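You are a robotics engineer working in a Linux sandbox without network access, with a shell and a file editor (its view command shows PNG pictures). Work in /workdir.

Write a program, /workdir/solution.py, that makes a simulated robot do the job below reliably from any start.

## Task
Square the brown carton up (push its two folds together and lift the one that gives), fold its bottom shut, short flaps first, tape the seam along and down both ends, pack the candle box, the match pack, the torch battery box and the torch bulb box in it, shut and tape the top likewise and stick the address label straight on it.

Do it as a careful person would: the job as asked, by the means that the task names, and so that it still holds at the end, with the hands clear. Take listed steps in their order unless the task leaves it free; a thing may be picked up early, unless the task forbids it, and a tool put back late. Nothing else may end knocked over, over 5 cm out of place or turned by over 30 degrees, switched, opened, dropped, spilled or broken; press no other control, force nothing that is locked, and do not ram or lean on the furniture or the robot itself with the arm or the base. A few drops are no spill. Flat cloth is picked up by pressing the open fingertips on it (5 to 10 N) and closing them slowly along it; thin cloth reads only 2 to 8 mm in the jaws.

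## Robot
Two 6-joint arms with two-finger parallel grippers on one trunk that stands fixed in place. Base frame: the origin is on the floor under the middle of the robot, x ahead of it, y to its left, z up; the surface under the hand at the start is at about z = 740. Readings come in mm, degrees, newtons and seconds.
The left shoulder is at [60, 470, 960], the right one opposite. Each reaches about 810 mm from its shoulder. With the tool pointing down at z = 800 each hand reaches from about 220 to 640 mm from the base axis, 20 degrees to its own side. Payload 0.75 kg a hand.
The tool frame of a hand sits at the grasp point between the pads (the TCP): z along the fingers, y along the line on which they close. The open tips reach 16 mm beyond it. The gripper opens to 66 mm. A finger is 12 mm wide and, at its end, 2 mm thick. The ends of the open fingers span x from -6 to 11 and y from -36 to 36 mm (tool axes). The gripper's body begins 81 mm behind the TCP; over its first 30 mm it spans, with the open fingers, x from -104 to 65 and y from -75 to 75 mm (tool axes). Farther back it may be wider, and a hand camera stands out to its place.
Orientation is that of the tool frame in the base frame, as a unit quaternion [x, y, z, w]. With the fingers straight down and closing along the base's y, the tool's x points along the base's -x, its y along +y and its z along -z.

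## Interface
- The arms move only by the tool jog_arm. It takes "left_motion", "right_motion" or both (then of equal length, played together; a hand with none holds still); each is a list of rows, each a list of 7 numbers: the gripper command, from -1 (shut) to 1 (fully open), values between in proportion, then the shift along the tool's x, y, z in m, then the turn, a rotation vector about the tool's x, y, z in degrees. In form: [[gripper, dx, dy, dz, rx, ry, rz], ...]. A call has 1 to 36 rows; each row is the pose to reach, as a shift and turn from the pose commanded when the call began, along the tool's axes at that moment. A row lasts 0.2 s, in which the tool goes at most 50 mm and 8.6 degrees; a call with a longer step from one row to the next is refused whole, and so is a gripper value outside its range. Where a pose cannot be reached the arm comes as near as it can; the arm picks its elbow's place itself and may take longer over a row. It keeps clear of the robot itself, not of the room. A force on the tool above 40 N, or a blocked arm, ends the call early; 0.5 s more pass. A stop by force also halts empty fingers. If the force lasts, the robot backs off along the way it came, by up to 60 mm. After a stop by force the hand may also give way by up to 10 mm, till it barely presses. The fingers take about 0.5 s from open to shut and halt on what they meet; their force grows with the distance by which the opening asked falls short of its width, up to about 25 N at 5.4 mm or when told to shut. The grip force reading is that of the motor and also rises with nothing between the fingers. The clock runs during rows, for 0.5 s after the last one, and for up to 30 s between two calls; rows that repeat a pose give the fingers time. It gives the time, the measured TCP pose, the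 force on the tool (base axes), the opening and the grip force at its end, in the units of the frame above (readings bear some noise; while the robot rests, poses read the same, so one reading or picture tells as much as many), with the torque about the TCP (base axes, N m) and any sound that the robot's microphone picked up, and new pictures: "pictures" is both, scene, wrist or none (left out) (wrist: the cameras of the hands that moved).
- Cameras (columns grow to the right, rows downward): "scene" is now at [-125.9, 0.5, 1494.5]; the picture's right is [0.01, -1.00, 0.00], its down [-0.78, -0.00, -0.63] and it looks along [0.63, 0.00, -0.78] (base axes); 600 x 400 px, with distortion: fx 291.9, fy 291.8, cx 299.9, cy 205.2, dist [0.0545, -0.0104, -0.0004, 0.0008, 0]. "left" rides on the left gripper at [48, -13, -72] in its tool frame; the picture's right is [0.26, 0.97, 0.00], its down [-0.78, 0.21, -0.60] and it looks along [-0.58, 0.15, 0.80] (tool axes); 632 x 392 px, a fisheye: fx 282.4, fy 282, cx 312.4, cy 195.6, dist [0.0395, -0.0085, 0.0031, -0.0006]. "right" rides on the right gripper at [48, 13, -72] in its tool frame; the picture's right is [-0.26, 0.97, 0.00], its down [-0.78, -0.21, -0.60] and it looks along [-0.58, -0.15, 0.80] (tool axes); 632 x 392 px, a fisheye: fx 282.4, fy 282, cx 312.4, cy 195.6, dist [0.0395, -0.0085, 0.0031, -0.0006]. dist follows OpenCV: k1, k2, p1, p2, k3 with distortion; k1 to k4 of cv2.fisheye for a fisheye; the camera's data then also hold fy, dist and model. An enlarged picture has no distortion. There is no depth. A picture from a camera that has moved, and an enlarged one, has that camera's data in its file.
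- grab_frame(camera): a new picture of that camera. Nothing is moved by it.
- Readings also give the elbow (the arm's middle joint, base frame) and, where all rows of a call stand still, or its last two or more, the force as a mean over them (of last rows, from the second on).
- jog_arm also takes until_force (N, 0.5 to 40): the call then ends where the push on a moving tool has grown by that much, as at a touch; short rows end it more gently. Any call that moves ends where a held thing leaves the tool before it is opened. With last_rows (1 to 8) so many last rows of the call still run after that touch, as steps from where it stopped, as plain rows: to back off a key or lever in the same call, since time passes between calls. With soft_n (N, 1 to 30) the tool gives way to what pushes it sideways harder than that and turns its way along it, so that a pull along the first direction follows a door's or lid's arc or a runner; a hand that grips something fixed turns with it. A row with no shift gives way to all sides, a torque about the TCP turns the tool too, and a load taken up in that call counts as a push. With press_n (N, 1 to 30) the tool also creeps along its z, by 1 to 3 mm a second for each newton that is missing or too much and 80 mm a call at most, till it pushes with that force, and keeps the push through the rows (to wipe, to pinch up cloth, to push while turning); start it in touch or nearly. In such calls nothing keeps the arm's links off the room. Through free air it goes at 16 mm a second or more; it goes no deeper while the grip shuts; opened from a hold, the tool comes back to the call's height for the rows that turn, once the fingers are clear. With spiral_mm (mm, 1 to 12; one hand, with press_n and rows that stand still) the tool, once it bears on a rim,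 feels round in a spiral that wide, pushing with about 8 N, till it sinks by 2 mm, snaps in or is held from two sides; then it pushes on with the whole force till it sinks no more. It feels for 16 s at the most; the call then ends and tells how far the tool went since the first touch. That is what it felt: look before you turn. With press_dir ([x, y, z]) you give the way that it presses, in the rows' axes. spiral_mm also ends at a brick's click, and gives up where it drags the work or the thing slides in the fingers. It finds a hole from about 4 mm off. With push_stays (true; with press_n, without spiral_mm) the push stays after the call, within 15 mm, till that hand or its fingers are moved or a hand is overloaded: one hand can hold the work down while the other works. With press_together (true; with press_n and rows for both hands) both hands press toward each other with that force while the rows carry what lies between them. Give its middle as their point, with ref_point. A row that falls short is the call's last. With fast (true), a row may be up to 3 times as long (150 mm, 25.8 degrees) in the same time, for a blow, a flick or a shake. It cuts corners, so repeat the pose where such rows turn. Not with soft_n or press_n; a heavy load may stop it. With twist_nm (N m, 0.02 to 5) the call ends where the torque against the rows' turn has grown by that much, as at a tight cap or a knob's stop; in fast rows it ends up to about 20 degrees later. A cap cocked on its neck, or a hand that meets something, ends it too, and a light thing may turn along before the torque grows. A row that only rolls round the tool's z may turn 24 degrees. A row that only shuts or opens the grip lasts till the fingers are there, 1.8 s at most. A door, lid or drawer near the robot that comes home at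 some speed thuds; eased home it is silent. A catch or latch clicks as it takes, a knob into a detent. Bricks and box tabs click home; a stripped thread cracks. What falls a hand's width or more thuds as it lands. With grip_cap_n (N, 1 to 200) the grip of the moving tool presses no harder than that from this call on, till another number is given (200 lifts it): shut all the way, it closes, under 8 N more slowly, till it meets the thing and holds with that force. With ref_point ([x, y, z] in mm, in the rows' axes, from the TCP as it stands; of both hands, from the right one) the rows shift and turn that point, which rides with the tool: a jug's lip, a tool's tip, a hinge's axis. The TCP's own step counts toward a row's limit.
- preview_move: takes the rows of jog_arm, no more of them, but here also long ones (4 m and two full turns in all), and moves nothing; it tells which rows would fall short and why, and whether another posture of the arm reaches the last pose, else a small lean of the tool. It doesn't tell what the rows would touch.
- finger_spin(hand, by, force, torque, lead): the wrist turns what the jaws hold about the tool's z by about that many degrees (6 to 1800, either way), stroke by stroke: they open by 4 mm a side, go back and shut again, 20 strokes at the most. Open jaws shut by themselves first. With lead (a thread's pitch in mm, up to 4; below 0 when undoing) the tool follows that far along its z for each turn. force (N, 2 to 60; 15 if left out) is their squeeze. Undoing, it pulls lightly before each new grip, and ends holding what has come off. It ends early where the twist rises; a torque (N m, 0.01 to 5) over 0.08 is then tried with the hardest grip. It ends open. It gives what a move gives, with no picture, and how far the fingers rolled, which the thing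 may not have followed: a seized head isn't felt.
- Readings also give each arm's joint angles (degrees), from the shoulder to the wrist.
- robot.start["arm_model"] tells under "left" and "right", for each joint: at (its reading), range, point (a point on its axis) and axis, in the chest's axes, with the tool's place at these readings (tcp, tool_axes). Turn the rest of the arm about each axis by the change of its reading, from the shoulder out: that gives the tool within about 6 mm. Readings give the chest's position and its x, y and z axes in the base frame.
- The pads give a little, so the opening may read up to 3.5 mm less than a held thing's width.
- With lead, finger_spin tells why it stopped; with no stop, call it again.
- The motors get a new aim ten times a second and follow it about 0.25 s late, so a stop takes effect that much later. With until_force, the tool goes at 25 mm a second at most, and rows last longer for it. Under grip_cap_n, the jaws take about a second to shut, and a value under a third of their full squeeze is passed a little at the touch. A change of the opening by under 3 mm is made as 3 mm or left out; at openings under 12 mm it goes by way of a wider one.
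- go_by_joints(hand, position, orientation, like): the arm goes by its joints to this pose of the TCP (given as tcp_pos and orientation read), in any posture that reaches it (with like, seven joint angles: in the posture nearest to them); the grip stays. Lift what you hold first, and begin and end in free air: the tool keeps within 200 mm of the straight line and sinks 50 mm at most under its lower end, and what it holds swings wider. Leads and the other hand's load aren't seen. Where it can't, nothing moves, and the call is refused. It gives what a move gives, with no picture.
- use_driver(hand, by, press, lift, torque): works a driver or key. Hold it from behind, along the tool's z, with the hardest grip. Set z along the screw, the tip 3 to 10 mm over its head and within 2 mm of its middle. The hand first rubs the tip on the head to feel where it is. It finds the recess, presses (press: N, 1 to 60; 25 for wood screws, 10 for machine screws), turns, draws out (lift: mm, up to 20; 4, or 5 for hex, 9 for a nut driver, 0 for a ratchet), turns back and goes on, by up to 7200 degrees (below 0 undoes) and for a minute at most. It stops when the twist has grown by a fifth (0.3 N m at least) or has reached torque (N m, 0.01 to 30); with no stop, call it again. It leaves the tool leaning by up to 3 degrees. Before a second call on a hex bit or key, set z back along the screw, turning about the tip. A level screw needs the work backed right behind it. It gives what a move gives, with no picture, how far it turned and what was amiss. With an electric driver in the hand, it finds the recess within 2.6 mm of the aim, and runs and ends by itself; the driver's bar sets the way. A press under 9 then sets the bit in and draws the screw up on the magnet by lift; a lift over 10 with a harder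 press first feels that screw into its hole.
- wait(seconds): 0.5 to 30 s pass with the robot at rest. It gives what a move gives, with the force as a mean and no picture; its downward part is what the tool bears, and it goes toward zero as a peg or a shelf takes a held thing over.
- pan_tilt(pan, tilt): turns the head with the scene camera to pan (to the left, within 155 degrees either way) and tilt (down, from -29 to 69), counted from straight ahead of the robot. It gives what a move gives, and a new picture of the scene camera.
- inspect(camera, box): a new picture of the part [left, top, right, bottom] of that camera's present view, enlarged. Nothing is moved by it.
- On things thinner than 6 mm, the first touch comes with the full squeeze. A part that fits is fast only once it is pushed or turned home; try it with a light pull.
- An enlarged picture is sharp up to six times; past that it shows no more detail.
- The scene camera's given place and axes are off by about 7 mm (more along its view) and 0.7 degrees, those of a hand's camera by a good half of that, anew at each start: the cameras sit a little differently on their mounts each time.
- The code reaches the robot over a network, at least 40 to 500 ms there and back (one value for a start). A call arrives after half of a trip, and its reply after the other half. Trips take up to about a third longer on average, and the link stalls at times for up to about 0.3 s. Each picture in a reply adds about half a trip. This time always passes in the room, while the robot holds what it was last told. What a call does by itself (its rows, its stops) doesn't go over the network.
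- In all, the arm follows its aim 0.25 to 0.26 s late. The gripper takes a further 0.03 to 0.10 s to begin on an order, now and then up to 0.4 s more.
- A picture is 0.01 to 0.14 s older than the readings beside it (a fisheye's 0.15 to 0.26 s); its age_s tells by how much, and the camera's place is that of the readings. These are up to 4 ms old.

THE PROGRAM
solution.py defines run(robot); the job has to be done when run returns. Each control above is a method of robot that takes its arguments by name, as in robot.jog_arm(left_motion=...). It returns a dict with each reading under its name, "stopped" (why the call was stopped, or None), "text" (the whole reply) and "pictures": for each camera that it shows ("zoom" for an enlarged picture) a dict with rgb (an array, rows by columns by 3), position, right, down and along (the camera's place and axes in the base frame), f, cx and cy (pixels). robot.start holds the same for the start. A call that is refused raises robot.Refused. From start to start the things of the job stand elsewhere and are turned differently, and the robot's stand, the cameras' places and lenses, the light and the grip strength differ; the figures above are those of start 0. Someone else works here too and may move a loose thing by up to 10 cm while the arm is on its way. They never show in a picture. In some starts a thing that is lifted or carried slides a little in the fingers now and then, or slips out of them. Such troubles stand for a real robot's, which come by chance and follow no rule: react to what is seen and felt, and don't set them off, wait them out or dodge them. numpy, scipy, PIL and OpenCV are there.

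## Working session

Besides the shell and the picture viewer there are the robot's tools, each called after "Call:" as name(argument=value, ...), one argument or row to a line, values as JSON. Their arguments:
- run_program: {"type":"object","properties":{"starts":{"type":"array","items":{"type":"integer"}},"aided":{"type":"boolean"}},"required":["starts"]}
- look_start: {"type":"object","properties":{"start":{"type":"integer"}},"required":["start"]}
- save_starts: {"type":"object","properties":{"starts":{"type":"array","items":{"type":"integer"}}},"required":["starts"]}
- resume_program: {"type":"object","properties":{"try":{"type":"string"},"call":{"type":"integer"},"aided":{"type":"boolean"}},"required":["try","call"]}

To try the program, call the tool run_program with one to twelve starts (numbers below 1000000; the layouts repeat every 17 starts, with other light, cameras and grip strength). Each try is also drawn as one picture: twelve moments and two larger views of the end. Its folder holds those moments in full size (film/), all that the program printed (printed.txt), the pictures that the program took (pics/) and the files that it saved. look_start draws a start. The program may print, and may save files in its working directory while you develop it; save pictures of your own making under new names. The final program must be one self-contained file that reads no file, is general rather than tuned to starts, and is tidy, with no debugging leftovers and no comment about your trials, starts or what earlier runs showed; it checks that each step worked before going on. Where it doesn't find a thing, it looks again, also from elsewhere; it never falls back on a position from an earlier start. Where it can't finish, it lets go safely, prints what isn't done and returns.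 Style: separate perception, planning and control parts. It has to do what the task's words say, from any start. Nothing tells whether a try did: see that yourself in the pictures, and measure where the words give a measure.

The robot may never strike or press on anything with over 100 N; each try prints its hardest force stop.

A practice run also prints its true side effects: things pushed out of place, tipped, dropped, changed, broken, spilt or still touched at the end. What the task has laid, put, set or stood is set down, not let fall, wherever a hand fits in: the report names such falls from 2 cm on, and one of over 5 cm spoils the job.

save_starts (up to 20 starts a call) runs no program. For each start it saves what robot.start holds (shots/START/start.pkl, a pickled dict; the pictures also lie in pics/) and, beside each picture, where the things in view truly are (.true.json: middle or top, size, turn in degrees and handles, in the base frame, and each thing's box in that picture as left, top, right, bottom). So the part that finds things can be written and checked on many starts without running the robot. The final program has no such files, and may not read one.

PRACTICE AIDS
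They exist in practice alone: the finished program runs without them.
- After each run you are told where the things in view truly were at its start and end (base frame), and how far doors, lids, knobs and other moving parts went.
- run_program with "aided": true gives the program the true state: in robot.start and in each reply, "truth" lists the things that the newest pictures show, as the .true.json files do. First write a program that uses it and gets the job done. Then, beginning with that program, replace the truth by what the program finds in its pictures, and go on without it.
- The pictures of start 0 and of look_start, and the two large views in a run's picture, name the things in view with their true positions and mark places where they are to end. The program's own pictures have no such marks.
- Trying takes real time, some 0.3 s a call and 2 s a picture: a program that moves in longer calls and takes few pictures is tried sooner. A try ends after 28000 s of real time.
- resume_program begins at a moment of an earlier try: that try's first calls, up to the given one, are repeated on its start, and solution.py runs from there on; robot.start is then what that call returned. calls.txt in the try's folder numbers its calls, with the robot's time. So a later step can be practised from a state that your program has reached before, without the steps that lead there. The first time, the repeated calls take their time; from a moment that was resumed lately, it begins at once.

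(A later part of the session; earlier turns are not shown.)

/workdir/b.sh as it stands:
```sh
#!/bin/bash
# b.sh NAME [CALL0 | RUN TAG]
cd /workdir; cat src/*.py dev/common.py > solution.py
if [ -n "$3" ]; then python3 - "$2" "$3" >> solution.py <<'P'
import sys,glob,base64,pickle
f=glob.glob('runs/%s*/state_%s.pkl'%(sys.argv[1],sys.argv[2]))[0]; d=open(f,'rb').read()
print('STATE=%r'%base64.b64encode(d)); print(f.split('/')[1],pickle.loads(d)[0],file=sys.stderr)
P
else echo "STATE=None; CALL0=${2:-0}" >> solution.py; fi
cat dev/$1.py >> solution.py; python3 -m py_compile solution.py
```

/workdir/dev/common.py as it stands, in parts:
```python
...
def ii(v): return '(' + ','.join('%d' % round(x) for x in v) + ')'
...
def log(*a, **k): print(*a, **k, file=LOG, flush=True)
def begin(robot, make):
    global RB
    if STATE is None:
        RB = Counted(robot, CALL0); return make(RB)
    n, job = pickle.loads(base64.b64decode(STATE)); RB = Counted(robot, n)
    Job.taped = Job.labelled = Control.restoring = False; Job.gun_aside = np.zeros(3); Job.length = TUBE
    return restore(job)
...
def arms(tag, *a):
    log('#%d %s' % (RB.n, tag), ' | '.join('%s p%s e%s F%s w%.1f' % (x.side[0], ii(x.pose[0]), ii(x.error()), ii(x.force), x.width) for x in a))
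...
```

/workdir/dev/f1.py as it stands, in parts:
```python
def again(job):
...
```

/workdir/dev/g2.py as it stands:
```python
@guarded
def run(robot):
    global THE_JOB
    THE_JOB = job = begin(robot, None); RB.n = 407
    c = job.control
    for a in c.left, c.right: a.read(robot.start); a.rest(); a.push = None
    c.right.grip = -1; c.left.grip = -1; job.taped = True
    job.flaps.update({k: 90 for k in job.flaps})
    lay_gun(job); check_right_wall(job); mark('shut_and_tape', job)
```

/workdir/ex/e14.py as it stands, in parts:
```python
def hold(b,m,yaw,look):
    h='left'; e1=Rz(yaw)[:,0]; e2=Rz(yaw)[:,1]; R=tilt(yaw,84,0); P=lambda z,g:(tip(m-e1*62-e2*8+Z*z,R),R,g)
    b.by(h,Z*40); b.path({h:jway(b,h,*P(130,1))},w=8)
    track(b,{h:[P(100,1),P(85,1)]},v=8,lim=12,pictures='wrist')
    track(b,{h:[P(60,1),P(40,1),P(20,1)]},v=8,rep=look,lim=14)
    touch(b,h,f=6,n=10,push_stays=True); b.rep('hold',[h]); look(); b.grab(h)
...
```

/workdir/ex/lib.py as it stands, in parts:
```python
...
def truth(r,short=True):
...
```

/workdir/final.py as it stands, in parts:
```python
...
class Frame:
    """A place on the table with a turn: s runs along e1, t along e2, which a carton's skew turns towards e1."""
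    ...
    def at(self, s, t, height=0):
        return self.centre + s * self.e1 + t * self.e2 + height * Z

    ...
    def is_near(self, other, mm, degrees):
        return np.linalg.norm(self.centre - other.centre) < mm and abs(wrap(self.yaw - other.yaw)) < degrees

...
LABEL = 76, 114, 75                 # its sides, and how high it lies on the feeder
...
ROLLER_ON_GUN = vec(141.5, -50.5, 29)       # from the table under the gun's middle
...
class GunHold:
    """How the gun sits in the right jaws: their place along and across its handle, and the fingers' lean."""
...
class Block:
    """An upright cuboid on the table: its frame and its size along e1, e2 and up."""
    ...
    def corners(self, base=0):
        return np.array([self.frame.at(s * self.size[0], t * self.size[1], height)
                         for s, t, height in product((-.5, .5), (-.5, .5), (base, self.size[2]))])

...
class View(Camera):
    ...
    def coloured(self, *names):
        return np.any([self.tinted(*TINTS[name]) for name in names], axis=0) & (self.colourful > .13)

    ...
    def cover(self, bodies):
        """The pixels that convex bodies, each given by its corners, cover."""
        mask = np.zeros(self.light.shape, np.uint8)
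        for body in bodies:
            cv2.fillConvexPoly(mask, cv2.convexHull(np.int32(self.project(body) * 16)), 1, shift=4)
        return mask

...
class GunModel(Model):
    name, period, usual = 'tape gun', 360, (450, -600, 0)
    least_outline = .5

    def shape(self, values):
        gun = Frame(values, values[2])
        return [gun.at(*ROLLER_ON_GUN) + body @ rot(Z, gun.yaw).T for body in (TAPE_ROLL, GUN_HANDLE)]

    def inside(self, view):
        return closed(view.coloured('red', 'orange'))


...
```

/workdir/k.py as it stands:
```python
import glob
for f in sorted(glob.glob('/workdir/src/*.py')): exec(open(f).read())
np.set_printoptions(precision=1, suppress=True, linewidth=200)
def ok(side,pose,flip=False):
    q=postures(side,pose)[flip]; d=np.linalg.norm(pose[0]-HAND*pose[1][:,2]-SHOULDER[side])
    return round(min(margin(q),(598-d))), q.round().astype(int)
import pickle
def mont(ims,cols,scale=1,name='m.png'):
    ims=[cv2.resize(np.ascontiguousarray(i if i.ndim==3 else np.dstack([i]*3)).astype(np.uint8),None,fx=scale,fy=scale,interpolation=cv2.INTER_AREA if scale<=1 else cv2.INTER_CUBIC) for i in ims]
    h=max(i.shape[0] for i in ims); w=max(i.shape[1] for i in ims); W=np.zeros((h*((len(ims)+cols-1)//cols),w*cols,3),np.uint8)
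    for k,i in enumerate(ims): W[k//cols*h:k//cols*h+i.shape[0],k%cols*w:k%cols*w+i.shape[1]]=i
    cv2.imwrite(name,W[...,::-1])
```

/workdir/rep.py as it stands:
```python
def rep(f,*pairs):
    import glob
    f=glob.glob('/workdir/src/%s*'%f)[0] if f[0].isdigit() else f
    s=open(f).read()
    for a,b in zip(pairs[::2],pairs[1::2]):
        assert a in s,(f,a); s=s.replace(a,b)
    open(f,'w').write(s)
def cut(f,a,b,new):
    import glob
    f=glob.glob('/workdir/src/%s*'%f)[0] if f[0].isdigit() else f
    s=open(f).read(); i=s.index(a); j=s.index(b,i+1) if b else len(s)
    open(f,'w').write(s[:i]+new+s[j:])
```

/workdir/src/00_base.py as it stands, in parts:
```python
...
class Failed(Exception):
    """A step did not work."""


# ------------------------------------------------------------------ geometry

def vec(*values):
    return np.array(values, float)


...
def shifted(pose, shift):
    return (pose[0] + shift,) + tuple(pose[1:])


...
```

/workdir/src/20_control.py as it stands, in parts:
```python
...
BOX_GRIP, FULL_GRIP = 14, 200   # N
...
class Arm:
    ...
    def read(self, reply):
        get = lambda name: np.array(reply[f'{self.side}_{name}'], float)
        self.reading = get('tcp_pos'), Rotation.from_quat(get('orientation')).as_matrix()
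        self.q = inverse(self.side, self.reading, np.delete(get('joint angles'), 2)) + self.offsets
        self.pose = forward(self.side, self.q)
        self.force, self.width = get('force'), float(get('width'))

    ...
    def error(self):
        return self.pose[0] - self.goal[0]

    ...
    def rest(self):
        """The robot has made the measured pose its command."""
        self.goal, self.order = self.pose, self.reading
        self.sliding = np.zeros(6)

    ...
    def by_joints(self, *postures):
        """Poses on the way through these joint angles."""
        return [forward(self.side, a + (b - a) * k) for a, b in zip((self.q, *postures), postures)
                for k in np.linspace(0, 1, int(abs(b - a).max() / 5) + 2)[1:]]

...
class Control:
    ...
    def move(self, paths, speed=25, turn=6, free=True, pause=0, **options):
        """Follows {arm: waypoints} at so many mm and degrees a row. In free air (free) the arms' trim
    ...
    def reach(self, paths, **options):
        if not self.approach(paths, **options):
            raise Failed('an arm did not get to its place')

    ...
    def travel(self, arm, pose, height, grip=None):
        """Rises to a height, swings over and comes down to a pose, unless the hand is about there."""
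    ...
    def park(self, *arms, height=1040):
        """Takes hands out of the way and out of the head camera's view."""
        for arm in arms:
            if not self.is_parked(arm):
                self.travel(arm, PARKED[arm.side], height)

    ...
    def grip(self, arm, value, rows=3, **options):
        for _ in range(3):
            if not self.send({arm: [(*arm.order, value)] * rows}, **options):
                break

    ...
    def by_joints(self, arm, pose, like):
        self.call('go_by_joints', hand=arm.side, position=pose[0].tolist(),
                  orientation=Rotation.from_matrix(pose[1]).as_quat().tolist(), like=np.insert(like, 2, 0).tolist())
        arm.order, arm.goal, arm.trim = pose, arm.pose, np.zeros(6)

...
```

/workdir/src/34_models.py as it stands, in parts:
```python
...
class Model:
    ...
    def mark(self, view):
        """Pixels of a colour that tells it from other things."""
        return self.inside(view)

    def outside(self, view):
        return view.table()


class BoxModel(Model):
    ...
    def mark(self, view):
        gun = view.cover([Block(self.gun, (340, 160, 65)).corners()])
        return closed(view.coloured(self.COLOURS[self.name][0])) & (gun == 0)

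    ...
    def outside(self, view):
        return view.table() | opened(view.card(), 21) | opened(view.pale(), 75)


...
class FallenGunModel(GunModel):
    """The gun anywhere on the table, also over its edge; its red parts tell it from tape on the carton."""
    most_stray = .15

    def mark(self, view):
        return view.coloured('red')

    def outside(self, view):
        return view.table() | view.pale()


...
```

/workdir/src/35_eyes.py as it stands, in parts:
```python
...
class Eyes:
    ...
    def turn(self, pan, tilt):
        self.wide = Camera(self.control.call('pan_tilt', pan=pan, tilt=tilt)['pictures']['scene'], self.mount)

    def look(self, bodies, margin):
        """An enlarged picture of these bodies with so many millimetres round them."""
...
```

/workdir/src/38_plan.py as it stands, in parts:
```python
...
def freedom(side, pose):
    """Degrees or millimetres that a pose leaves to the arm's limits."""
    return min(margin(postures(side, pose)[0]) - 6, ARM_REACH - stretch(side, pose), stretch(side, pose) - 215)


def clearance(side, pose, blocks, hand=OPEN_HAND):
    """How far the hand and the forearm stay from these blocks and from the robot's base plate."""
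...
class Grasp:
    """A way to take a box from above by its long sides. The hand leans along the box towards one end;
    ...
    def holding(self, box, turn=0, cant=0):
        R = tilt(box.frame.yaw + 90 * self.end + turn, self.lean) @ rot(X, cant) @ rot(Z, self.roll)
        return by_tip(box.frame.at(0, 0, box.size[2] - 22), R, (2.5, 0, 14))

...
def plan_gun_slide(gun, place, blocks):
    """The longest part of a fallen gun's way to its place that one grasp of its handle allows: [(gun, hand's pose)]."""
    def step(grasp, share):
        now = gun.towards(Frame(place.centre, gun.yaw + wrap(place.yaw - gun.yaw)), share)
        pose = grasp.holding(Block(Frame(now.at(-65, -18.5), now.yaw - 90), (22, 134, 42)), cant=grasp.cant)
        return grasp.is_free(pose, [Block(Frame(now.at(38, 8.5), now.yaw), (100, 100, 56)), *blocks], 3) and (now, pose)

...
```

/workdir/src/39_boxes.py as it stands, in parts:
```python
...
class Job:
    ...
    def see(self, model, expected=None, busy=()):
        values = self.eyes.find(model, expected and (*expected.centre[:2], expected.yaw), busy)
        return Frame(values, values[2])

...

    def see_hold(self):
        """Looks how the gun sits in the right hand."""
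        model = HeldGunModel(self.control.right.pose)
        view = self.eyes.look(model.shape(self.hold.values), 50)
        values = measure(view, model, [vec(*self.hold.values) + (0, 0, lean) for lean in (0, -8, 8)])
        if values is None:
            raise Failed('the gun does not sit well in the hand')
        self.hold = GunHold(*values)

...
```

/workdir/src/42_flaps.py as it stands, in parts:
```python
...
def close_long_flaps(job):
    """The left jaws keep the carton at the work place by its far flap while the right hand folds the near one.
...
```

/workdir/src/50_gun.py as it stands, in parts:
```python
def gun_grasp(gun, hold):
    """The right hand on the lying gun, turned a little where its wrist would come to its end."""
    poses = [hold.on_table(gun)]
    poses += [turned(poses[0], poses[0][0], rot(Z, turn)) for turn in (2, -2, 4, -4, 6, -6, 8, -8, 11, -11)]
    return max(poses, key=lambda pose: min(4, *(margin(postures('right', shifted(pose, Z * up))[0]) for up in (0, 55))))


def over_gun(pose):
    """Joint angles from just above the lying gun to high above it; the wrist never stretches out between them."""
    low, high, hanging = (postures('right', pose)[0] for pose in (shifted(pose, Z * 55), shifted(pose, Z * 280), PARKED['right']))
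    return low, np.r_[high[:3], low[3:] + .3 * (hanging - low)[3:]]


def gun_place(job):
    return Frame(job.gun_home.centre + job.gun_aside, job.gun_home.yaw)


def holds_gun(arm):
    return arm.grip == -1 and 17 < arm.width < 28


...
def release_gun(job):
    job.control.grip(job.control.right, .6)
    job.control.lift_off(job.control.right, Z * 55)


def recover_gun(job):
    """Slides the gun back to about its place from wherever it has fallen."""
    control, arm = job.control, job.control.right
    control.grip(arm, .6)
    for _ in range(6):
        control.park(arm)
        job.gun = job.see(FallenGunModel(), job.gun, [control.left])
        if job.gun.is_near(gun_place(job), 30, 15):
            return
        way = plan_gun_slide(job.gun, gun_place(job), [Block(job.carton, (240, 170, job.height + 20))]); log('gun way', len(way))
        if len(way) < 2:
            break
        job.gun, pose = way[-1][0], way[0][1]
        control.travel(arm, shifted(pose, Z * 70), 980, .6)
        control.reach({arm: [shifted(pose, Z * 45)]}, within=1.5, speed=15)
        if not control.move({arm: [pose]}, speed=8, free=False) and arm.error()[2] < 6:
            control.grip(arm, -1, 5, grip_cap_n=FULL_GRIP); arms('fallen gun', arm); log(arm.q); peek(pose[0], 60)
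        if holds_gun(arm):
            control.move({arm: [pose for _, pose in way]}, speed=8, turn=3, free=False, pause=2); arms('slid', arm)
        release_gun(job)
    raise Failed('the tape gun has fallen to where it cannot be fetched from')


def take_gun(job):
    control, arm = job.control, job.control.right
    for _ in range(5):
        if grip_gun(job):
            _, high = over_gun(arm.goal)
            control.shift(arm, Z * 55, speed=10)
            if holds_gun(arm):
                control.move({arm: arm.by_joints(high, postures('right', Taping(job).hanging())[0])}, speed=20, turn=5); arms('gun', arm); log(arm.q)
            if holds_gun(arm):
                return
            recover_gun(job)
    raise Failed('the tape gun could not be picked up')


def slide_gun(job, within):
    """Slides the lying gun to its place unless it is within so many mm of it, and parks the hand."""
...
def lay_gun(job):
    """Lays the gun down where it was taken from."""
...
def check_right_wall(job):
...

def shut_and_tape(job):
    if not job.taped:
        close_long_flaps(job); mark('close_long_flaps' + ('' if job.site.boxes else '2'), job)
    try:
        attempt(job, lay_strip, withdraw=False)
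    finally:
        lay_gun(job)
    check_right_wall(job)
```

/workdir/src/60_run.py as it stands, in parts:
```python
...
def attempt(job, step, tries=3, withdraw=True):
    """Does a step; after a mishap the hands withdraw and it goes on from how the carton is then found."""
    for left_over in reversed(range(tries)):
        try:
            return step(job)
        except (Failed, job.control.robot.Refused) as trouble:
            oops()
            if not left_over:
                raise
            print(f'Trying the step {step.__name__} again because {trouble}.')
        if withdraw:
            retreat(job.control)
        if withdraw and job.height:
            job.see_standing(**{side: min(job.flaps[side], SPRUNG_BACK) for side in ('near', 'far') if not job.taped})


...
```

```bash
cd /workdir && cat runs/118_start66/log.txt | cut -c1-200; cat > /tmp/t.py <<'EOF'
exec(open('k.py').read())
gun=Frame((527,-884),99)
for s in (-45,-65,-100):
  for lean in (22,32,42):
    for cant in (0,-12,12,-22,22):
      g=Grasp('right',-1,lean,0,0,cant)
      pose=g.holding(Block(Frame(gun.at(s,-18.5),gun.yaw-90),(22,134,42)),cant=cant)
      print(s,lean,cant,[round(freedom('right',shifted(pose,Z*u))) for u in (0,70)],round(clearance('right',pose,[Block(Frame(gun.at(38,8.5),gun.yaw),(100,100,56))])),end=' | ')
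    print()
EOF
python3 /tmp/t.py
```

```text
   #410 see tape gun (477,-858,3) q0.39 0.18 | None
   #412 see tape gun (527,-890,-47) q0.10 0.27 | None
   #415 see tape gun (527,-883,99) q0.64 0.02 | None
gun way 0
   #416 [end] bbf=90; bw=91; carton (305,-247,871) y-42 t90; fbf=90; ftf=1; lbf=91; rbf=93; rw=88
FAIL Failed('the tape gun has fallen to where it cannot be fetched from') < recover_gun:2295 < lay_gun:2347 < run:2730 < run:2641
-45 22 0 [-20, -23] 8 | -45 22 -12 [0, 5] 4 | -45 22 12 [-52, -55] 9 | -45 22 -22 [5, 11] -4 | -45 22 22 [-81, -83] 12 | 
-45 32 0 [-3, 2] -5 | -45 32 -12 [5, 12] -11 | -45 32 12 [-30, -31] -1 | -45 32 -22 [8, 16] -19 | -45 32 22 [-61, -61] 0 | 
-45 42 0 [1, 9] -21 | -45 42 -12 [8, 15] -27 | -45 42 12 [-14, -11] -18 | -45 42 -22 [10, 18] -21 | -45 42 22 [-44, -42] -17 | 
-65 22 0 [-34, -38] 11 | -65 22 -12 [-7, -11] 4 | -65 22 12 [-66, -69] 15 | -65 22 -22 [0, 6] -4 | -65 22 22 [-94, -96] 16 | 
-65 32 0 [-10, -12] -5 | -65 32 -12 [1, 8] -11 | -65 32 12 [-43, -45] -1 | -65 32 -22 [5, 12] -19 | -65 32 22 [-74, -74] 0 | 
-65 42 0 [-3, 4] -21 | -65 42 -12 [5, 12] -27 | -65 42 12 [-25, -24] -18 | -65 42 -22 [7, 15] -21 | -65 42 22 [-57, -55] -17 | 
-100 22 0 [-61, -65] 11 | -100 22 -12 [-35, -38] 5 | -100 22 12 [-91, -94] 15 | -100 22 -22 [-18, -21] 8 | -100 22 22 [-119, -121] 16 | 
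-100 32 0 [-36, -38] -5 | -100 32 -12 [-10, -11] -1 | -100 32 12 [-68, -69] -1 | -100 32 -22 [-3, 4] 0 | -100 32 22 [-98, -98] 0 | 
-100 42 0 [-19, -15] -9 | -100 42 -12 [-2, 5] -9 | -100 42 12 [-48, -47] -12 | -100 42 -22 [1, 9] -13 | -100 42 22 [-80, -78] -13 | 
```

```bash
cd /workdir && cat > /tmp/e.py <<'EOF'
from rep import *
rep('34', "    most_stray = .15\n\n    def mark(self, view):\n        return view.coloured('red')", "    least_outline = .5\n\n    def mark(self, view):\n        return view.coloured('red')")
rep('38', "now.at(-65, -18.5)", "now.at(-40, -18.5)")
EOF
PYTHONPATH=. python3 /tmp/e.py; ./b.sh g2 117_start66 close_long_flaps
```

```text
117_start66 316
```

Call:
resume_program(
  try="117_start66",
  call=407,
  aided=true,
)

```text
start 66: the program ran to its end; ended at 709 s after 10 calls; force stops 0; side effects: none; picture: runs/119_start66/film.png
truly, at the start (base frame, mm): brown carton middle [333.0, -149.0, 742.0], turned -56.0 degrees; candle box middle [396.0, 187.0, 758.0], turned 156.0 degrees; brown carton inside top [296.0, -174.0, 823.0], turned -56.0 degrees; match pack middle [491.0, 72.0, 755.0], turned 0.0 degrees; torch battery box middle [335.0, 352.0, 755.0], turned -5.0 degrees; torch bulb box middle [324.0, 43.0, 757.0], turned 48.0 degrees; address label middle [516.0, 227.0, 815.0], turned -83.0 degrees; brown carton left wall middle [313.0, -120.0, 748.0], turned to 2.0 degrees (shut 90.0, open 0.0); brown carton back wall middle [423.0, -281.0, 751.0], turned to 178.0 degrees (shut 90.0, open 0.0); brown carton front top flap middle [409.0, -97.0, 742.0], turned to 0.0 degrees (shut 90.0, open 0.0); brown carton left top flap middle [386.0, -71.0, 748.0], turned to 0.0 degrees (shut 90.0, open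 0.0); brown carton back top flap middle [498.0, -230.0, 751.0], turned to 0.0 degrees (shut 90.0, open 0.0); brown carton front bottom flap middle [257.0, -200.0, 742.0], turned to 0.0 degrees (shut 90.0, open 0.0); brown carton left bottom flap middle [241.0, -169.0, 748.0], turned to 0.0 degrees (shut 90.0, open 0.0); brown carton back bottom flap middle [347.0, -332.0, 751.0], turned to 0.0 degrees (shut 90.0, open 0.0); label feeder middle [542.0, 230.0, 777.0], turned -83.0 degrees
truly, at the end (base frame, mm): brown carton middle [305.0, -247.0, 871.0], turned -42.0 degrees; candle box middle [396.0, 187.0, 758.0], turned 156.0 degrees; brown carton inside top [359.0, -186.0, 916.0], turned -42.0 degrees; match pack middle [491.0, 72.0, 755.0], turned 0.0 degrees; torch battery box middle [335.0, 352.0, 755.0], turned -5.0 degrees; torch bulb box middle [435.0, 382.0, 757.0], turned 78.0 degrees; address label middle [516.0, 227.0, 815.0], turned -83.0 degrees; red tape gun middle [417.0, -627.0, 769.0], turned 12.0 degrees; brown carton right bottom flap middle [419.0, -238.0, 916.0], turned to 93.2 degrees (shut 90.0, open 0.0); brown carton right wall middle [449.0, -265.0, 871.0], turned to 88.3 degrees (shut 90.0, open 0.0); brown carton front bottom flap middle [332.0, -217.0, 922.0], turned to 90.3 degrees (shut 90.0, open 0.0); label feeder middle [542.0, 230.0, 777.0], turned -83.0 degrees; brown carton right top flap middle [448.0, -266.0, 784.0], turned to 0.0 degrees (shut 90.0, open 0.0); brown carton front top flap middle [306.0, -246.0, 780.0], turned to 1.9 degrees (shut 90.0, open 0.0); brown carton back bottom flap middle [390.0, -159.0, 922.0], turned to 90.4 degrees (shut 90.0, open 0.0); brown carton left bottom flap middle [304.0, -138.0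, 917.0], turned to 91.4 degrees (shut 90.0, open 0.0)
truly, parts that move: brown carton left wall turns from 90 (shut) to 0 (open) degrees: 2 at the start, 2 to 2 on the way, 2 at the end; brown carton back wall turns from 90 (shut) to 0 (open) degrees: 178 at the start, 91.7 to 178 on the way, 91.7 at the end; brown carton front top flap turns from 90 (shut) to 0 (open) degrees: 0 at the start, 0 to 1.9 on the way, 1.9 at the end; brown carton left top flap turns from 90 (shut) to 0 (open) degrees: 0 at the start, 0 to 0 on the way, 0 at the end; brown carton back top flap turns from 90 (shut) to 0 (open) degrees: 0 at the start, 0 to 1.7 on the way, 1.7 at the end; brown carton front bottom flap turns from 90 (shut) to 0 (open) degrees: 0 at the start, 0 to 90.3 on the way, 90.3 at the end; brown carton left bottom flap turns from 90 (shut) to 0 (open) degrees: 0 at the start, 0 to 91.4 on the way, 91.4 at the end; brown carton back bottom flap turns from 90 (shut) to 0 (open) degrees: 0 at the start, 0 to 90.4 on the way, 90.4 at the end
```

```bash
cd /workdir && cat runs/119_start66/log.txt | cut -c1-200; echo; grep -n "!#892" -B12 -A8 runs/117_start47/log.txt | cut -c1-170; cat src/55_label.py
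```

```text
#409 laid r p(379,-652,771) e(7,4,3) F(-4,4,3) w21.8
   #412 see tape gun (417,-626,11) q0.69 0.03 | (417,-627,769) 12.0 t0
  settle right (-1,0,10,-10,-2,-10)
gaps right 0.0 1.0
== shut_and_tape @417

356-gaps None 0.0 1.0
357-gaps left 0.0 1.0
358-#876 laid r p(381,-689,770) e(2,-4,4) F(-4,5,4) w21.8
359-   #879 see tape gun (419,-674,2) q0.78 0.03 | (409,-674,769) 3.0 t0
360-gaps right 0.0 1.0
361-== shut_and_tape2 @883
362-   #884 see address label (487,53,-89) q0.87 0.00 | (485,50,815) -90.0 t0
363-   #885 see carton (361,-191,-42,0,88,88,90,90,0) q1.00 0.01 | bbf=90; btf=90; bw=90; carton (411,-131,792) y-42 t90; ftf=90; ltf=94; gun (409,-674,769) y3 t0; rtf=93
364-grasp 0 20
365-   #888 see address label (489,53,-89) q0.93 0.00 | (485,50,815) -90.0 t0
366-#890 at l p(437,57,820) e(3,2,0) F(-5,9,5) w40.0
367-#891 shut l p(437,57,820) e(3,2,0) F(-6,10,6) w4.4
368:  !#892 stopped in row 7 (left hand): the force on the tool passed its limit at 42 N (the readings are from after the  []
369-#893 up l p(419,62,827) e(0,0,0) F(-6,9,8) w0.0
370-   #900 see address label (355,-140,-137,23) q1.00 0.01 | (378,-169,900) -137.0 t27
371-   label ('(-2,28,160)', np.float64(-5.2), 27, [877.0, 922.0]) None
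372-   #901 see carton (360,-192,-41,0,88,88,90,90,0) q0.90 0.08 | bbf=90; btf=90; bw=90; carton (411,-131,792) y-42 t90; fbf=90; ftf=90; lbf=89; ltf=94; lw=89; rtf=93
373-AIM [-6.7  3.6  0. ] -4.874606020790026
374-#904 lay l p(352,-131,859) e(2,0,2) F(-5,14,4) w0.0
375-      press 6 4.5 (401,-179,850) (0,0,6) (1,-1,12)
376-#915 lean 10 r p(403,-181,865) e(0,0,0) F(3,3,13) w49.6


# -------------------------------------------------------------- steps: label

LABEL_HELD = -40        # the fingertips' place along the label, whose first 23 mm stand out over the feeder


class LabelGrasp:
    """The left jaws above and below the near end of a label; the hand dips towards it and may be turned aside."""

    def __init__(self, turn, dip):
        self.turn, self.dip = turn, dip

    def pose(self, label, height, back=0, nose_up=0):
        R = rot(label.e1, nose_up) @ tilt(label.yaw + 90 + self.turn, 90 - self.dip, -90)
        return by_tip(label.at(0, LABEL_HELD - back, height), R)


def label_spot(carton):
    """The label lies along the carton, as the leaflet shows it."""
    return Frame(carton.at(0, 36), carton.yaw - 90)


def plan_label_grasp(label, carton):
    def merit(grasp):
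        taking = [grasp.pose(label, LABEL[2], back) for back in (0, 45)]
        laying = [grasp.pose(label_spot(carton), UPRIGHT + up, 0, nose_up) for up, nose_up in ((75, 10), (6, -4))]
        reach = min(freedom('left', pose) for pose in taking + laying)
        room = min(clearance('left', pose, [Block(carton, (240, 170, UPRIGHT + 5))]) for pose in taking)
        return min(3 * reach, room, 15) - abs(grasp.turn) / 10 - grasp.dip / 10

    return max((LabelGrasp(*choice) for choice in product((5, 0, -5, -10, -15, -20), (20, 24, 28, 32))), key=merit)


def take_label(job):
    """Pinches the label and peels it off the feeder unless that has been moved; returns the grasp, or None."""
    control, arm = job.control, job.control.left
    control.park(arm)
    before = job.see(LabelModel(), job.label)
    grasp = plan_label_grasp(before, job.see_standing()); log('grasp', grasp.turn, grasp.dip)
    control.travel(arm, grasp.pose(before, LABEL[2], 45), TABLE + 240, .2)
    job.label = job.see(LabelModel(), before)
    if control.is_parked(arm) or not job.label.is_near(before, 10, 6):
        return None
    control.reach({arm: [grasp.pose(job.label, LABEL[2], 45)]}, within=1.5)
    control.move({arm: [grasp.pose(job.label, LABEL[2])]}, speed=8, free=False, pause=1); arms('at', arm)
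    control.grip(arm, -1, 5, grip_cap_n=FULL_GRIP); arms('shut', arm)
    control.move({arm: [grasp.pose(job.label, LABEL[2] + up, back) for up, back in ((10, 3), (30, 15), (60, 40), (150, 50))]},
                 speed=8, free=False); arms('up', arm)
    return grasp


def bring_label(job, grasp):
    """Carries the label over the carton; returns the spot to aim at so that it comes to lie straight, or None without it."""
    control, arm, spot = job.control, job.control.left, label_spot(job.carton)
    pose = grasp.pose(spot, job.height + 77, -9, 10)
    control.move({arm: arm.way_over(pose, TABLE + 230)})
    control.reach({arm: [pose]}, within=1.5)
    expected = Frame(spot.at(0, LABEL_HELD + 9), spot.yaw)
    held = job.see_held_label(expected); tlabel(job)
    if held is None:
        return None
    spot = label_spot(job.see_standing(held=True))
    if held.is_near(expected, 10, 3):
        return spot
    aim = Frame(spot.centre + expected.centre - held.centre, spot.yaw + expected.yaw - held.yaw); log('AIM', held.centre - expected.centre, held.yaw - expected.yaw)
    return Frame(aim.centre + LABEL_HELD * (spot.e2 - aim.e2), aim.yaw)


def press_label(job, along, above):
    """The open right fingers come from so far above and press on both sides of the label."""
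    control, arm = job.control, job.control.right
    pose = by_tip(label_spot(job.carton).at(0, along, job.height + 2), tilt(job.carton.yaw + 180, 20))
    control.travel(arm, shifted(pose, Z * 25), pose[0][2] + above, .5)
    control.reach({arm: [shifted(pose, Z * 12)]})
    control.press(arm, 10)


def lay_label(job, grasp, aim):
    """Lets the label down from its far end on. The right fingers hold it while the left ones draw out from under it."""
    control, left, right, top = job.control, job.control.left, job.control.right, job.height + 2
    control.reach({left: [grasp.pose(aim, top + 75, -9, 10)]}, within=1.5)
    control.move({left: [grasp.pose(aim, top + 5 + 97 * sin(angle), 97 * (cos(angle) - 1), .55 * angle - 4)
                         for angle in (25, 17, 9, 0)]}, speed=5, free=False); arms('lay', left)
    job.labelled = True
    press_label(job, 22, 110)
    control.move({left: [(*shifted(left.goal, Z * 3), -.75)]}, free=False, pause=4)
    control.move({left: [shifted(left.goal, aim.e2 * -45)]}, free=False, speed=5); arms('out', left)
    let_go(job)


def stick_label(job):
    for _ in range(5):
        if job.labelled:
            return
        grasp = take_label(job)
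        aim = grasp and bring_label(job, grasp)
        if aim:
            lay_label(job, grasp, aim)
    raise Failed('the label could not be taken')


def smooth_label(job):
    control, arm = job.control, job.control.right
    for along in (0, -22, -44, 44):
        control.lift_off(arm, Z * 25)
        press_label(job, along, 25)
    control.lift_off(arm, Z * 60)
    control.park(arm)


def check_label(job):
    spot = label_spot(job.see_standing())
    label = job.see(LabelModel(job.height + 2), spot); tlabel(job)
    if not label.is_near(spot, 20, 5):
        raise Failed('the label does not lie straight on the top')
```

```bash
cd /workdir && grep -h " shut l " runs/117_*/log.txt runs/108_*/log.txt runs/10[3-6]_*/log.txt | cut -c1-70 | awk '{print $5,$7}' | tr '\n' ';'; cat > /tmp/e.py <<'EOF'
from rep import *
rep('55', """    control.move({arm: [grasp.pose(job.label, LABEL[2])]}, speed=8, free=False, pause=1); arms('at', arm)
    control.grip(arm, -1, 5, grip_cap_n=FULL_GRIP); arms('shut', arm)
""", """    for back in 0, 6, 12:
        control.move({arm: [grasp.pose(job.label, LABEL[2], back)]}, speed=8, free=False, pause=1); arms('at', arm)
        control.grip(arm, -1, 5, grip_cap_n=FULL_GRIP); arms('shut', arm)
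        if arm.width < 2:
            break
        control.grip(arm, -.4)      # they have caught the feeder's edge
""")
EOF
PYTHONPATH=. python3 /tmp/e.py; sed -i 's/RB.n = 407/RB.n = 410/; s/c.right.grip = -1;/c.right.grip = .6;/' dev/g2.py; ./b.sh g2 117_start66 close_long_flaps
```

```text
e(0,-2,3) w2.3;e(2,0,4) w1.6;e(2,-1,5) w0.0;e(3,2,0) w4.4;e(4,0,7) w0.3;e(1,-2,5) w0.0;e(4,-1,6) w0.0;e(2,0,4) w1.0;e(1,0,2) w2.2;e(2,0,5) w0.2;e(1,0,6) w0.6;e(3,-1,6) w0.0;e(4,-1,6) w0.3;e(2,0,5) w0.6;e(0,-2,3) w0.0;e(0,0,5) w0.1;e(0,-2,6) w0.0;e(3,2,6) w0.4;e(4,-1,5) w0.2;e(3,1,7) w0.0;117_start66 316
```

Call:
resume_program(
  try="118_start66",
  call=410,
  aided=true,
)

```text
start 66: the program ran to its end; ended at 804 s after 59 calls; force stops 6, the hardest at 68 N; side effects: none; picture: runs/120_start66/film.png
truly, at the start (base frame, mm): brown carton middle [333.0, -149.0, 742.0], turned -56.0 degrees; candle box middle [396.0, 187.0, 758.0], turned 156.0 degrees; brown carton inside top [296.0, -174.0, 823.0], turned -56.0 degrees; match pack middle [491.0, 72.0, 755.0], turned 0.0 degrees; torch battery box middle [335.0, 352.0, 755.0], turned -5.0 degrees; torch bulb box middle [324.0, 43.0, 757.0], turned 48.0 degrees; address label middle [516.0, 227.0, 815.0], turned -83.0 degrees; brown carton left wall middle [313.0, -120.0, 748.0], turned to 2.0 degrees (shut 90.0, open 0.0); brown carton back wall middle [423.0, -281.0, 751.0], turned to 178.0 degrees (shut 90.0, open 0.0); brown carton front top flap middle [409.0, -97.0, 742.0], turned to 0.0 degrees (shut 90.0, open 0.0); brown carton left top flap middle [386.0, -71.0, 748.0], turned to 0.0 degrees (shut 90.0, open 0.0); brown carton back top flap middle [498.0, -230.0, 751.0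], turned to 0.0 degrees (shut 90.0, open 0.0); brown carton front bottom flap middle [257.0, -200.0, 742.0], turned to 0.0 degrees (shut 90.0, open 0.0); brown carton left bottom flap middle [241.0, -169.0, 748.0], turned to 0.0 degrees (shut 90.0, open 0.0); brown carton back bottom flap middle [347.0, -332.0, 751.0], turned to 0.0 degrees (shut 90.0, open 0.0); label feeder middle [542.0, 230.0, 777.0], turned -83.0 degrees
truly, at the end (base frame, mm): brown carton middle [305.0, -247.0, 871.0], turned -42.0 degrees; candle box middle [396.0, 187.0, 758.0], turned 156.0 degrees; brown carton inside top [359.0, -186.0, 916.0], turned -42.0 degrees; match pack middle [491.0, 72.0, 755.0], turned 0.0 degrees; torch battery box middle [335.0, 352.0, 755.0], turned -5.0 degrees; torch bulb box middle [435.0, 382.0, 757.0], turned 78.0 degrees; address label middle [516.0, 227.0, 815.0], turned -83.0 degrees; red tape gun middle [237.0, -668.0, 767.0], turned 84.0 degrees; label feeder middle [542.0, 230.0, 777.0], turned -83.0 degrees
truly, parts that move: brown carton left wall turns from 90 (shut) to 0 (open) degrees: 2 at the start, 2 to 2 on the way, 2 at the end; brown carton back wall turns from 90 (shut) to 0 (open) degrees: 178 at the start, 178 to 178 on the way, 178 at the end; brown carton front top flap turns from 90 (shut) to 0 (open) degrees: 0 at the start, 0 to 1.9 on the way, 1.9 at the end; brown carton left top flap turns from 90 (shut) to 0 (open) degrees: 0 at the start, 0 to 0 on the way, 0 at the end; brown carton back top flap turns from 90 (shut) to 0 (open) degrees: 0 at the start, 0 to 0 on the way, 0 at the end; brown carton front bottom flap turns from 90 (shut) to 0 (open) degrees: 0 at the start, 0 to 90.3 on the way, 90.3 at the end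; brown carton left bottom flap turns from 90 (shut) to 0 (open) degrees: 0 at the start, 0 to 91.4 on the way, 91.4 at the end; brown carton back bottom flap turns from 90 (shut) to 0 (open) degrees: 0 at the start, 0 to 90.4 on the way, 90.4 at the end
```

```bash
cd /workdir && cat runs/120_start66/log.txt | cut -c1-200
```

```text
   #412 see tape gun (274,-677,20) q0.01 0.51 | (229,-655,767) 87.0 t176
   #414 see tape gun (195,-640,86) q0.58 0.03 | (229,-655,767) 87.0 t176
gun way 13
  !#418 stopped in row 4 (right hand): the force on the tool passed its limit at 55 N (the readings are from after the []
   #423 see tape gun (224,-655,51) q0.80 0.01 | (228,-656,767) 85.0 t176
gun way 13
  !#429 stopped in row 5 (right hand): the force on the tool passed its limit at 59 N (the readings are from after the []
   #434 see tape gun (226,-657,51) q0.79 0.01 | (230,-658,767) 85.0 t176
gun way 13
  !#437 stopped in row 4 (right hand): the force on the tool passed its limit at 63 N (the readings are from after the []
   #442 see tape gun (227,-660,50) q0.76 0.01 | (232,-660,767) 84.0 t176
gun way 13
  !#445 stopped in row 5 (right hand): the force on the tool passed its limit at 68 N (the readings are from after the []
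   #450 see tape gun (229,-662,50) q0.75 0.02 | (234,-663,767) 84.0 t176
gun way 13
  !#455 stopped in row 5 (right hand): the force on the tool passed its limit at 59 N (the readings are from after the []
   #460 see tape gun (229,-665,47) q0.76 0.02 | (234,-665,767) 83.0 t175
gun way 13
  !#465 stopped in row 4 (right hand): the force on the tool passed its limit at 58 N (the readings are from after the []
   #469 [end] carton (305,-247,871) y-42 t90; gun (237,-668,767) y84 t175
FAIL Failed('the tape gun has fallen to where it cannot be fetched from') < recover_gun:2295 < lay_gun:2347 < run:2734 < run:2645
```

```bash
cd /workdir && cat > dev/g3.py <<'EOF'
@guarded
def run(robot):
    global THE_JOB
    THE_JOB = job = begin(robot, None); RB.n = 406
    c = job.control; arm = c.right
    for a in c.left, c.right: a.read(robot.start); a.rest(); a.push = None
    c.right.grip = -1; c.left.grip = -1; job.taped = True
    pose = gun_grasp(gun_place(job), GunHold(*job.hold.values[:2]))
    low, high = over_gun(pose)
    way = arm.by_joints(high, low); log(len(way))
    job.eyes.turn(-40, 40)
    for k in range(0, len(way), 3):
        c.move({arm: way[k:k + 3]}, speed=20, turn=5); arms('swing', arm)
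        r = RB.grab_frame(camera='scene'); t = RB.truth.get('red tape gun')
        log(t and (ii(arm.pose[1].T @ (vec(*t['centre']) - arm.pose[0])), t['yaw'], t['tilt']), RB.reply.get('right_finger_force'))
        v = job.eyes.look([np.array([arm.pose[0]])], 190); cv2.imwrite('s%04d.jpg' % RB.n, np.uint8(np.clip(v.rgb * 118, 0, 255))[..., ::-1])
EOF
./b.sh g3 117_start66 close_long_flaps
```

```text
117_start66 316
```

Call:
resume_program(
  try="117_start66",
  call=406,
  aided=true,
)

```text
start 66: the program ran to its end; ended at 690 s after 23 calls; force stops 0; side effects: none; picture: runs/121_start66/film.png
truly, at the start (base frame, mm): brown carton middle [333.0, -149.0, 742.0], turned -56.0 degrees; candle box middle [396.0, 187.0, 758.0], turned 156.0 degrees; brown carton inside top [296.0, -174.0, 823.0], turned -56.0 degrees; match pack middle [491.0, 72.0, 755.0], turned 0.0 degrees; torch battery box middle [335.0, 352.0, 755.0], turned -5.0 degrees; torch bulb box middle [324.0, 43.0, 757.0], turned 48.0 degrees; address label middle [516.0, 227.0, 815.0], turned -83.0 degrees; brown carton left wall middle [313.0, -120.0, 748.0], turned to 2.0 degrees (shut 90.0, open 0.0); brown carton back wall middle [423.0, -281.0, 751.0], turned to 178.0 degrees (shut 90.0, open 0.0); brown carton front top flap middle [409.0, -97.0, 742.0], turned to 0.0 degrees (shut 90.0, open 0.0); brown carton left top flap middle [386.0, -71.0, 748.0], turned to 0.0 degrees (shut 90.0, open 0.0); brown carton back top flap middle [498.0, -230.0, 751.0], turned to 0.0 degrees (shut 90.0, open 0.0); brown carton front bottom flap middle [257.0, -200.0, 742.0], turned to 0.0 degrees (shut 90.0, open 0.0); brown carton left bottom flap middle [241.0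, -169.0, 748.0], turned to 0.0 degrees (shut 90.0, open 0.0); brown carton back bottom flap middle [347.0, -332.0, 751.0], turned to 0.0 degrees (shut 90.0, open 0.0); label feeder middle [542.0, 230.0, 777.0], turned -83.0 degrees
truly, at the end (base frame, mm): brown carton middle [305.0, -247.0, 871.0], turned -42.0 degrees; candle box middle [396.0, 187.0, 758.0], turned 156.0 degrees; brown carton inside top [359.0, -186.0, 916.0], turned -42.0 degrees; match pack middle [491.0, 72.0, 755.0], turned 0.0 degrees; torch battery box middle [335.0, 352.0, 755.0], turned -5.0 degrees; torch bulb box middle [435.0, 382.0, 757.0], turned 78.0 degrees; address label middle [516.0, 227.0, 815.0], turned -83.0 degrees; red tape gun middle [510.0, -729.0, 767.0], turned 61.0 degrees; label feeder middle [542.0, 230.0, 777.0], turned -83.0 degrees; brown carton right top flap middle [448.0, -266.0, 784.0], turned to 0.0 degrees (shut 90.0, open 0.0); brown carton front top flap middle [306.0, -246.0, 780.0], turned to 1.9 degrees (shut 90.0, open 0.0)
truly, parts that move: brown carton left wall turns from 90 (shut) to 0 (open) degrees: 2 at the start, 2 to 135 on the way, 88.3 at the end; brown carton back wall turns from 90 (shut) to 0 (open) degrees: 178 at the start, 45 to 178 on the way, 91.7 at the end; brown carton front top flap turns from 90 (shut) to 0 (open) degrees: 0 at the start, 0 to 6.7 on the way, 1.9 at the end; brown carton left top flap turns from 90 (shut) to 0 (open) degrees: 0 at the start, 0 to 0 on the way, -0 at the end; brown carton back top flap turns from 90 (shut) to 0 (open) degrees: 0 at the start, -0.7 to 3 on the way, 1.7 at the end; brown carton front bottom flap turns from 90 (shut) to 0 (open) degrees: 0 at the start, -3.3 to 90.5 on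 the way, 90.3 at the end; brown carton left bottom flap turns from 90 (shut) to 0 (open) degrees: 0 at the start, 0 to 153.2 on the way, 91.4 at the end; brown carton back bottom flap turns from 90 (shut) to 0 (open) degrees: 0 at the start, -9.8 to 90.4 on the way, 90.4 at the end
```

```bash
cd /workdir && cat runs/121_start66/log.txt | cut -c1-200
```

```text
21
#408 swing r p(552,-441,1141) e(2,-1,3) F(13,-4,0) w21.8
('(34,-17,30)', 110.0, 92) None
#411 swing r p(536,-512,1133) e(1,1,0) F(12,-6,-1) w21.8
('(34,-17,29)', 94.0, 89) None
#414 swing r p(509,-579,1122) e(2,3,-2) F(10,-6,-1) w21.8
('(34,-17,30)', 78.0, 82) None
#417 swing r p(468,-643,1108) e(1,2,-4) F(10,-7,-2) w21.8
('(34,-18,29)', 60.0, 73) None
#420 swing r p(416,-698,1093) e(0,1,-3) F(7,-8,-2) w21.8
('(33,-18,29)', 41.0, 62) None
  !#423 stopped in row 6 (right hand): the held thing left the tool; the commanded pose is now the measured one []
#424 swing r p(422,-698,1019) e(0,0,0) F(-1,0,0) w0.0
('(-112,-119,214)', 61.0, 175) None
#427 swing r p(375,-660,830) e(2,-4,9) F(1,-2,3) w0.0
('(46,94,127)', 61.0, 176) None
```

```bash
cd /workdir && cat > /tmp/e.py <<'EOF'
from rep import *
rep('00', '''    """A step did not work."""
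''', '''    """A step did not work."""


class GunLost(Failed):
    """The tape gun has fallen so that it cannot be used again."""
''')
rep('39', "    def see_hold(self):", '''    def see_fallen_gun(self):
        """Finds the gun; returns whether it lies the right way up, which the place of its roller tells."""
        self.gun = self.see(FallenGunModel(), self.gun, [self.control.left])
        roller = [Block(Frame(self.gun.at(*ROLLER_ON_GUN), 0), (14, 14, 50)).corners(10)]
        view = self.eyes.look(roller, 40); log('roller', FallenGunModel().outside(view)[view.cover(roller) > 0].mean())
        return FallenGunModel().outside(view)[view.cover(roller) > 0].sum() < .6 * view.cover(roller).sum()

    def see_hold(self):''')
cut('50', "def recover_gun(job):", "def take_gun(job):", '''def drag_fallen_gun(job):
    """Slides the gun towards its place by any grasp of its handle; returns whether the hand got there."""
    control, arm = job.control, job.control.right
    way = plan_gun_slide(job.gun, gun_place(job), [Block(job.carton, (240, 170, job.height + 20))]); log('gun way', len(way))
    if len(way) < 2:
        return False
    job.gun, pose = way[-1][0], way[0][1]
    control.travel(arm, shifted(pose, Z * 70), 980, .6)
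    control.reach({arm: [shifted(pose, Z * 45)]}, within=1.5, speed=15)
    arrived = not control.move({arm: [pose]}, speed=3, free=False) and arm.error()[2] < 6
    if arrived:
        control.grip(arm, -1, 5, grip_cap_n=FULL_GRIP); arms('fallen gun', arm); log(arm.q)
    if holds_gun(arm):
        control.move({arm: [pose for _, pose in way]}, speed=8, turn=3, free=False, pause=2); arms('slid', arm)
    release_gun(job)
    control.park(arm)
    return arrived


def recover_gun(job):
    """Brings the gun back to about its place after it has left the fingers."""
    job.control.grip(job.control.right, .6)
    job.control.park(job.control.right)
    with suppress(Failed):
        for _ in range(6):
            if not job.see_fallen_gun():
                break
            if job.gun.is_near(gun_place(job), 30, 15):
                return
            if not drag_fallen_gun(job):
                break
    raise GunLost('the tape gun has fallen upside down or out of reach')


''')
cut('50', "def shut_and_tape(job):", None, '''def shut_and_tape(job):
    if not job.taped:
        close_long_flaps(job); mark('close_long_flaps' + ('' if job.site.boxes else '2'), job)
    try:
        attempt(job, lay_strip, withdraw=False)
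    finally:
        lay_gun(job)
    check_right_wall(job)
''')
rep('50', '''    else:
        recover_gun(job)
    slide_gun(job, 30)
''', '''        return slide_gun(job, 30)
    try:
        recover_gun(job)
    except GunLost as trouble:
        if job.site.boxes:      # it is needed once more
            raise
        print(f'The tool is not put back because {trouble}.')
''')
rep('60', "            if not left_over:\n", "            if not left_over or isinstance(trouble, GunLost):\n")
rep('55', "if arm.width < 2:", "if arm.width < 3.3:")
EOF
PYTHONPATH=. python3 /tmp/e.py; cat > dev/g4.py <<'EOF'
@guarded
def run(robot):
    global THE_JOB
    THE_JOB = job = begin(robot, None)
    c = job.control; arm = c.right; home = job.gun_home; aside = job.gun_aside
    for place in Frame((500, -800), 90), Frame((450, -700), -110), Frame((420, -680), 175):
        log('AWAY', place.centre, place.yaw)
        job.gun_home, job.gun_aside = place, np.zeros(3)
        with suppress(GunLost): recover_gun(job)
        log('BACK'); job.gun_home, job.gun_aside = home, aside; job.gun = gun_place(job)
        recover_gun(job)
EOF
grep "== shut_and_tape " runs/117_start44/log.txt; ./b.sh g4 117_start44 shut_and_tape
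```

```text
== shut_and_tape @386117_start44 386
```

Call:
resume_program(
  try="117_start44",
  call=386,
  aided=true,
)

```text
start 44: the program ran to its end; ended at 865 s after 101 calls; force stops 0; side effects: none; picture: runs/122_start44/film.png
truly, at the start (base frame, mm): brown carton middle [394.0, -195.0, 742.0], turned -96.0 degrees; candle box middle [416.0, 52.0, 758.0], turned -49.0 degrees; brown carton inside top [349.0, -190.0, 823.0], turned -96.0 degrees; match pack middle [328.0, 184.0, 755.0], turned 82.0 degrees; torch battery box middle [498.0, 296.0, 755.0], turned -171.0 degrees; torch bulb box middle [551.0, 32.0, 757.0], turned 94.0 degrees; address label middle [558.0, 155.0, 815.0], turned -82.0 degrees; brown carton left wall middle [398.0, -160.0, 748.0], turned to 2.0 degrees (shut 90.0, open 0.0); brown carton left bottom flap middle [311.0, -151.0, 748.0], turned to 0.0 degrees (shut 90.0, open 0.0); brown carton front bottom flap middle [303.0, -185.0, 742.0], turned to 0.0 degrees (shut 90.0, open 0.0); brown carton left top flap middle [484.0, -170.0, 748.0], turned to 0.0 degrees (shut 90.0, open 0.0); brown carton front top flap middle [485.0, -205.0, 742.0], turned to 0.0 degrees (shut 90.0, open 0.0); brown carton back wall middle [376.0, -354.0, 751.0], turned to 178.0 degrees (shut 90.0, open 0.0); brown carton back bottom flap middle [285.0, -344.0, 751.0], turned to 0.0 degrees (shut 90.0, open 0.0); brown carton back top flap middle [467.0, -364.0, 751.0], turned to 0.0 degrees (shut 90.0, open 0.0); label feeder middle [584.0, 158.0, 777.0], turned -82.0 degrees
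truly, at the end (base frame, mm): brown carton middle [304.0, -253.0, 871.0], turned -43.0 degrees; candle box middle [324.0, 377.0, 758.0], turned 101.0 degrees; brown carton inside top [360.0, -194.0, 916.0], turned -43.0 degrees; match pack middle [328.0, 184.0, 755.0], turned 82.0 degrees; torch battery box middle [498.0, 296.0, 755.0], turned -171.0 degrees; torch bulb box middle [551.0, 32.0, 757.0], turned 94.0 degrees; address label middle [558.0, 155.0, 815.0], turned -82.0 degrees; red tape gun middle [445.0, -594.0, 769.0], turned -20.0 degrees; brown carton right bottom flap middle [415.0, -246.0, 916.0], turned to 93.6 degrees (shut 90.0, open 0.0); brown carton right wall middle [445.0, -273.0, 871.0], turned to 90.7 degrees (shut 90.0, open 0.0); brown carton front bottom flap middle [332.0, -224.0, 922.0], turned to 90.3 degrees (shut 90.0, open 0.0); brown carton right top flap middle [444.0, -273.0, 784.0], turned to 0.0 degrees (shut 90.0, open 0.0); brown carton front top flap middle [305.0, -252.0, 780.0], turned to 2.0 degrees (shut 90.0, open 0.0); brown carton back bottom flap middle [387.0, -162.0, 922.0], turned to 90.4 degrees (shut 90.0, open 0.0); brown carton left bottom flap middle [305.0, -140.0, 916.0], turned to 92.7 degrees (shut 90.0, open 0.0); label feeder middle [584.0, 158.0, 777.0], turned -82.0 degrees
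truly, parts that move: brown carton left wall turns from 90 (shut) to 0 (open) degrees: 2 at the start, 2 to 135 on the way, 90.7 at the end; brown carton left bottom flap turns from 90 (shut) to 0 (open) degrees: 0 at the start, 0 to 153.6 on the way, 92.7 at the end; brown carton front bottom flap turns from 90 (shut) to 0 (open) degrees: 0 at the start, -5.3 to 90.5 on the way, 90.3 at the end; brown carton left top flap turns from 90 (shut) to 0 (open) degrees: 0 at the start, 0 to 0 on the way, -0 at the end; brown carton front top flap turns from 90 (shut) to 0 (open) degrees: 0 at the start, -0.3 to 3.7 on the way, 2 at the end; brown carton back wall turns from 90 (shut) to 0 (open) degrees: 178 at the start, 45 to 178 on the way, 89.3 at the end; brown carton back bottom flap turns from 90 (shut) to 0 (open) degrees: 0 at the start, -8.2 to 90.4 on the way, 90.4 at the end; brown carton back top flap turns from 90 (shut) to 0 (open) degrees: 0 at the start, 0 to 4.4 on the way, 0.9 at the end
```

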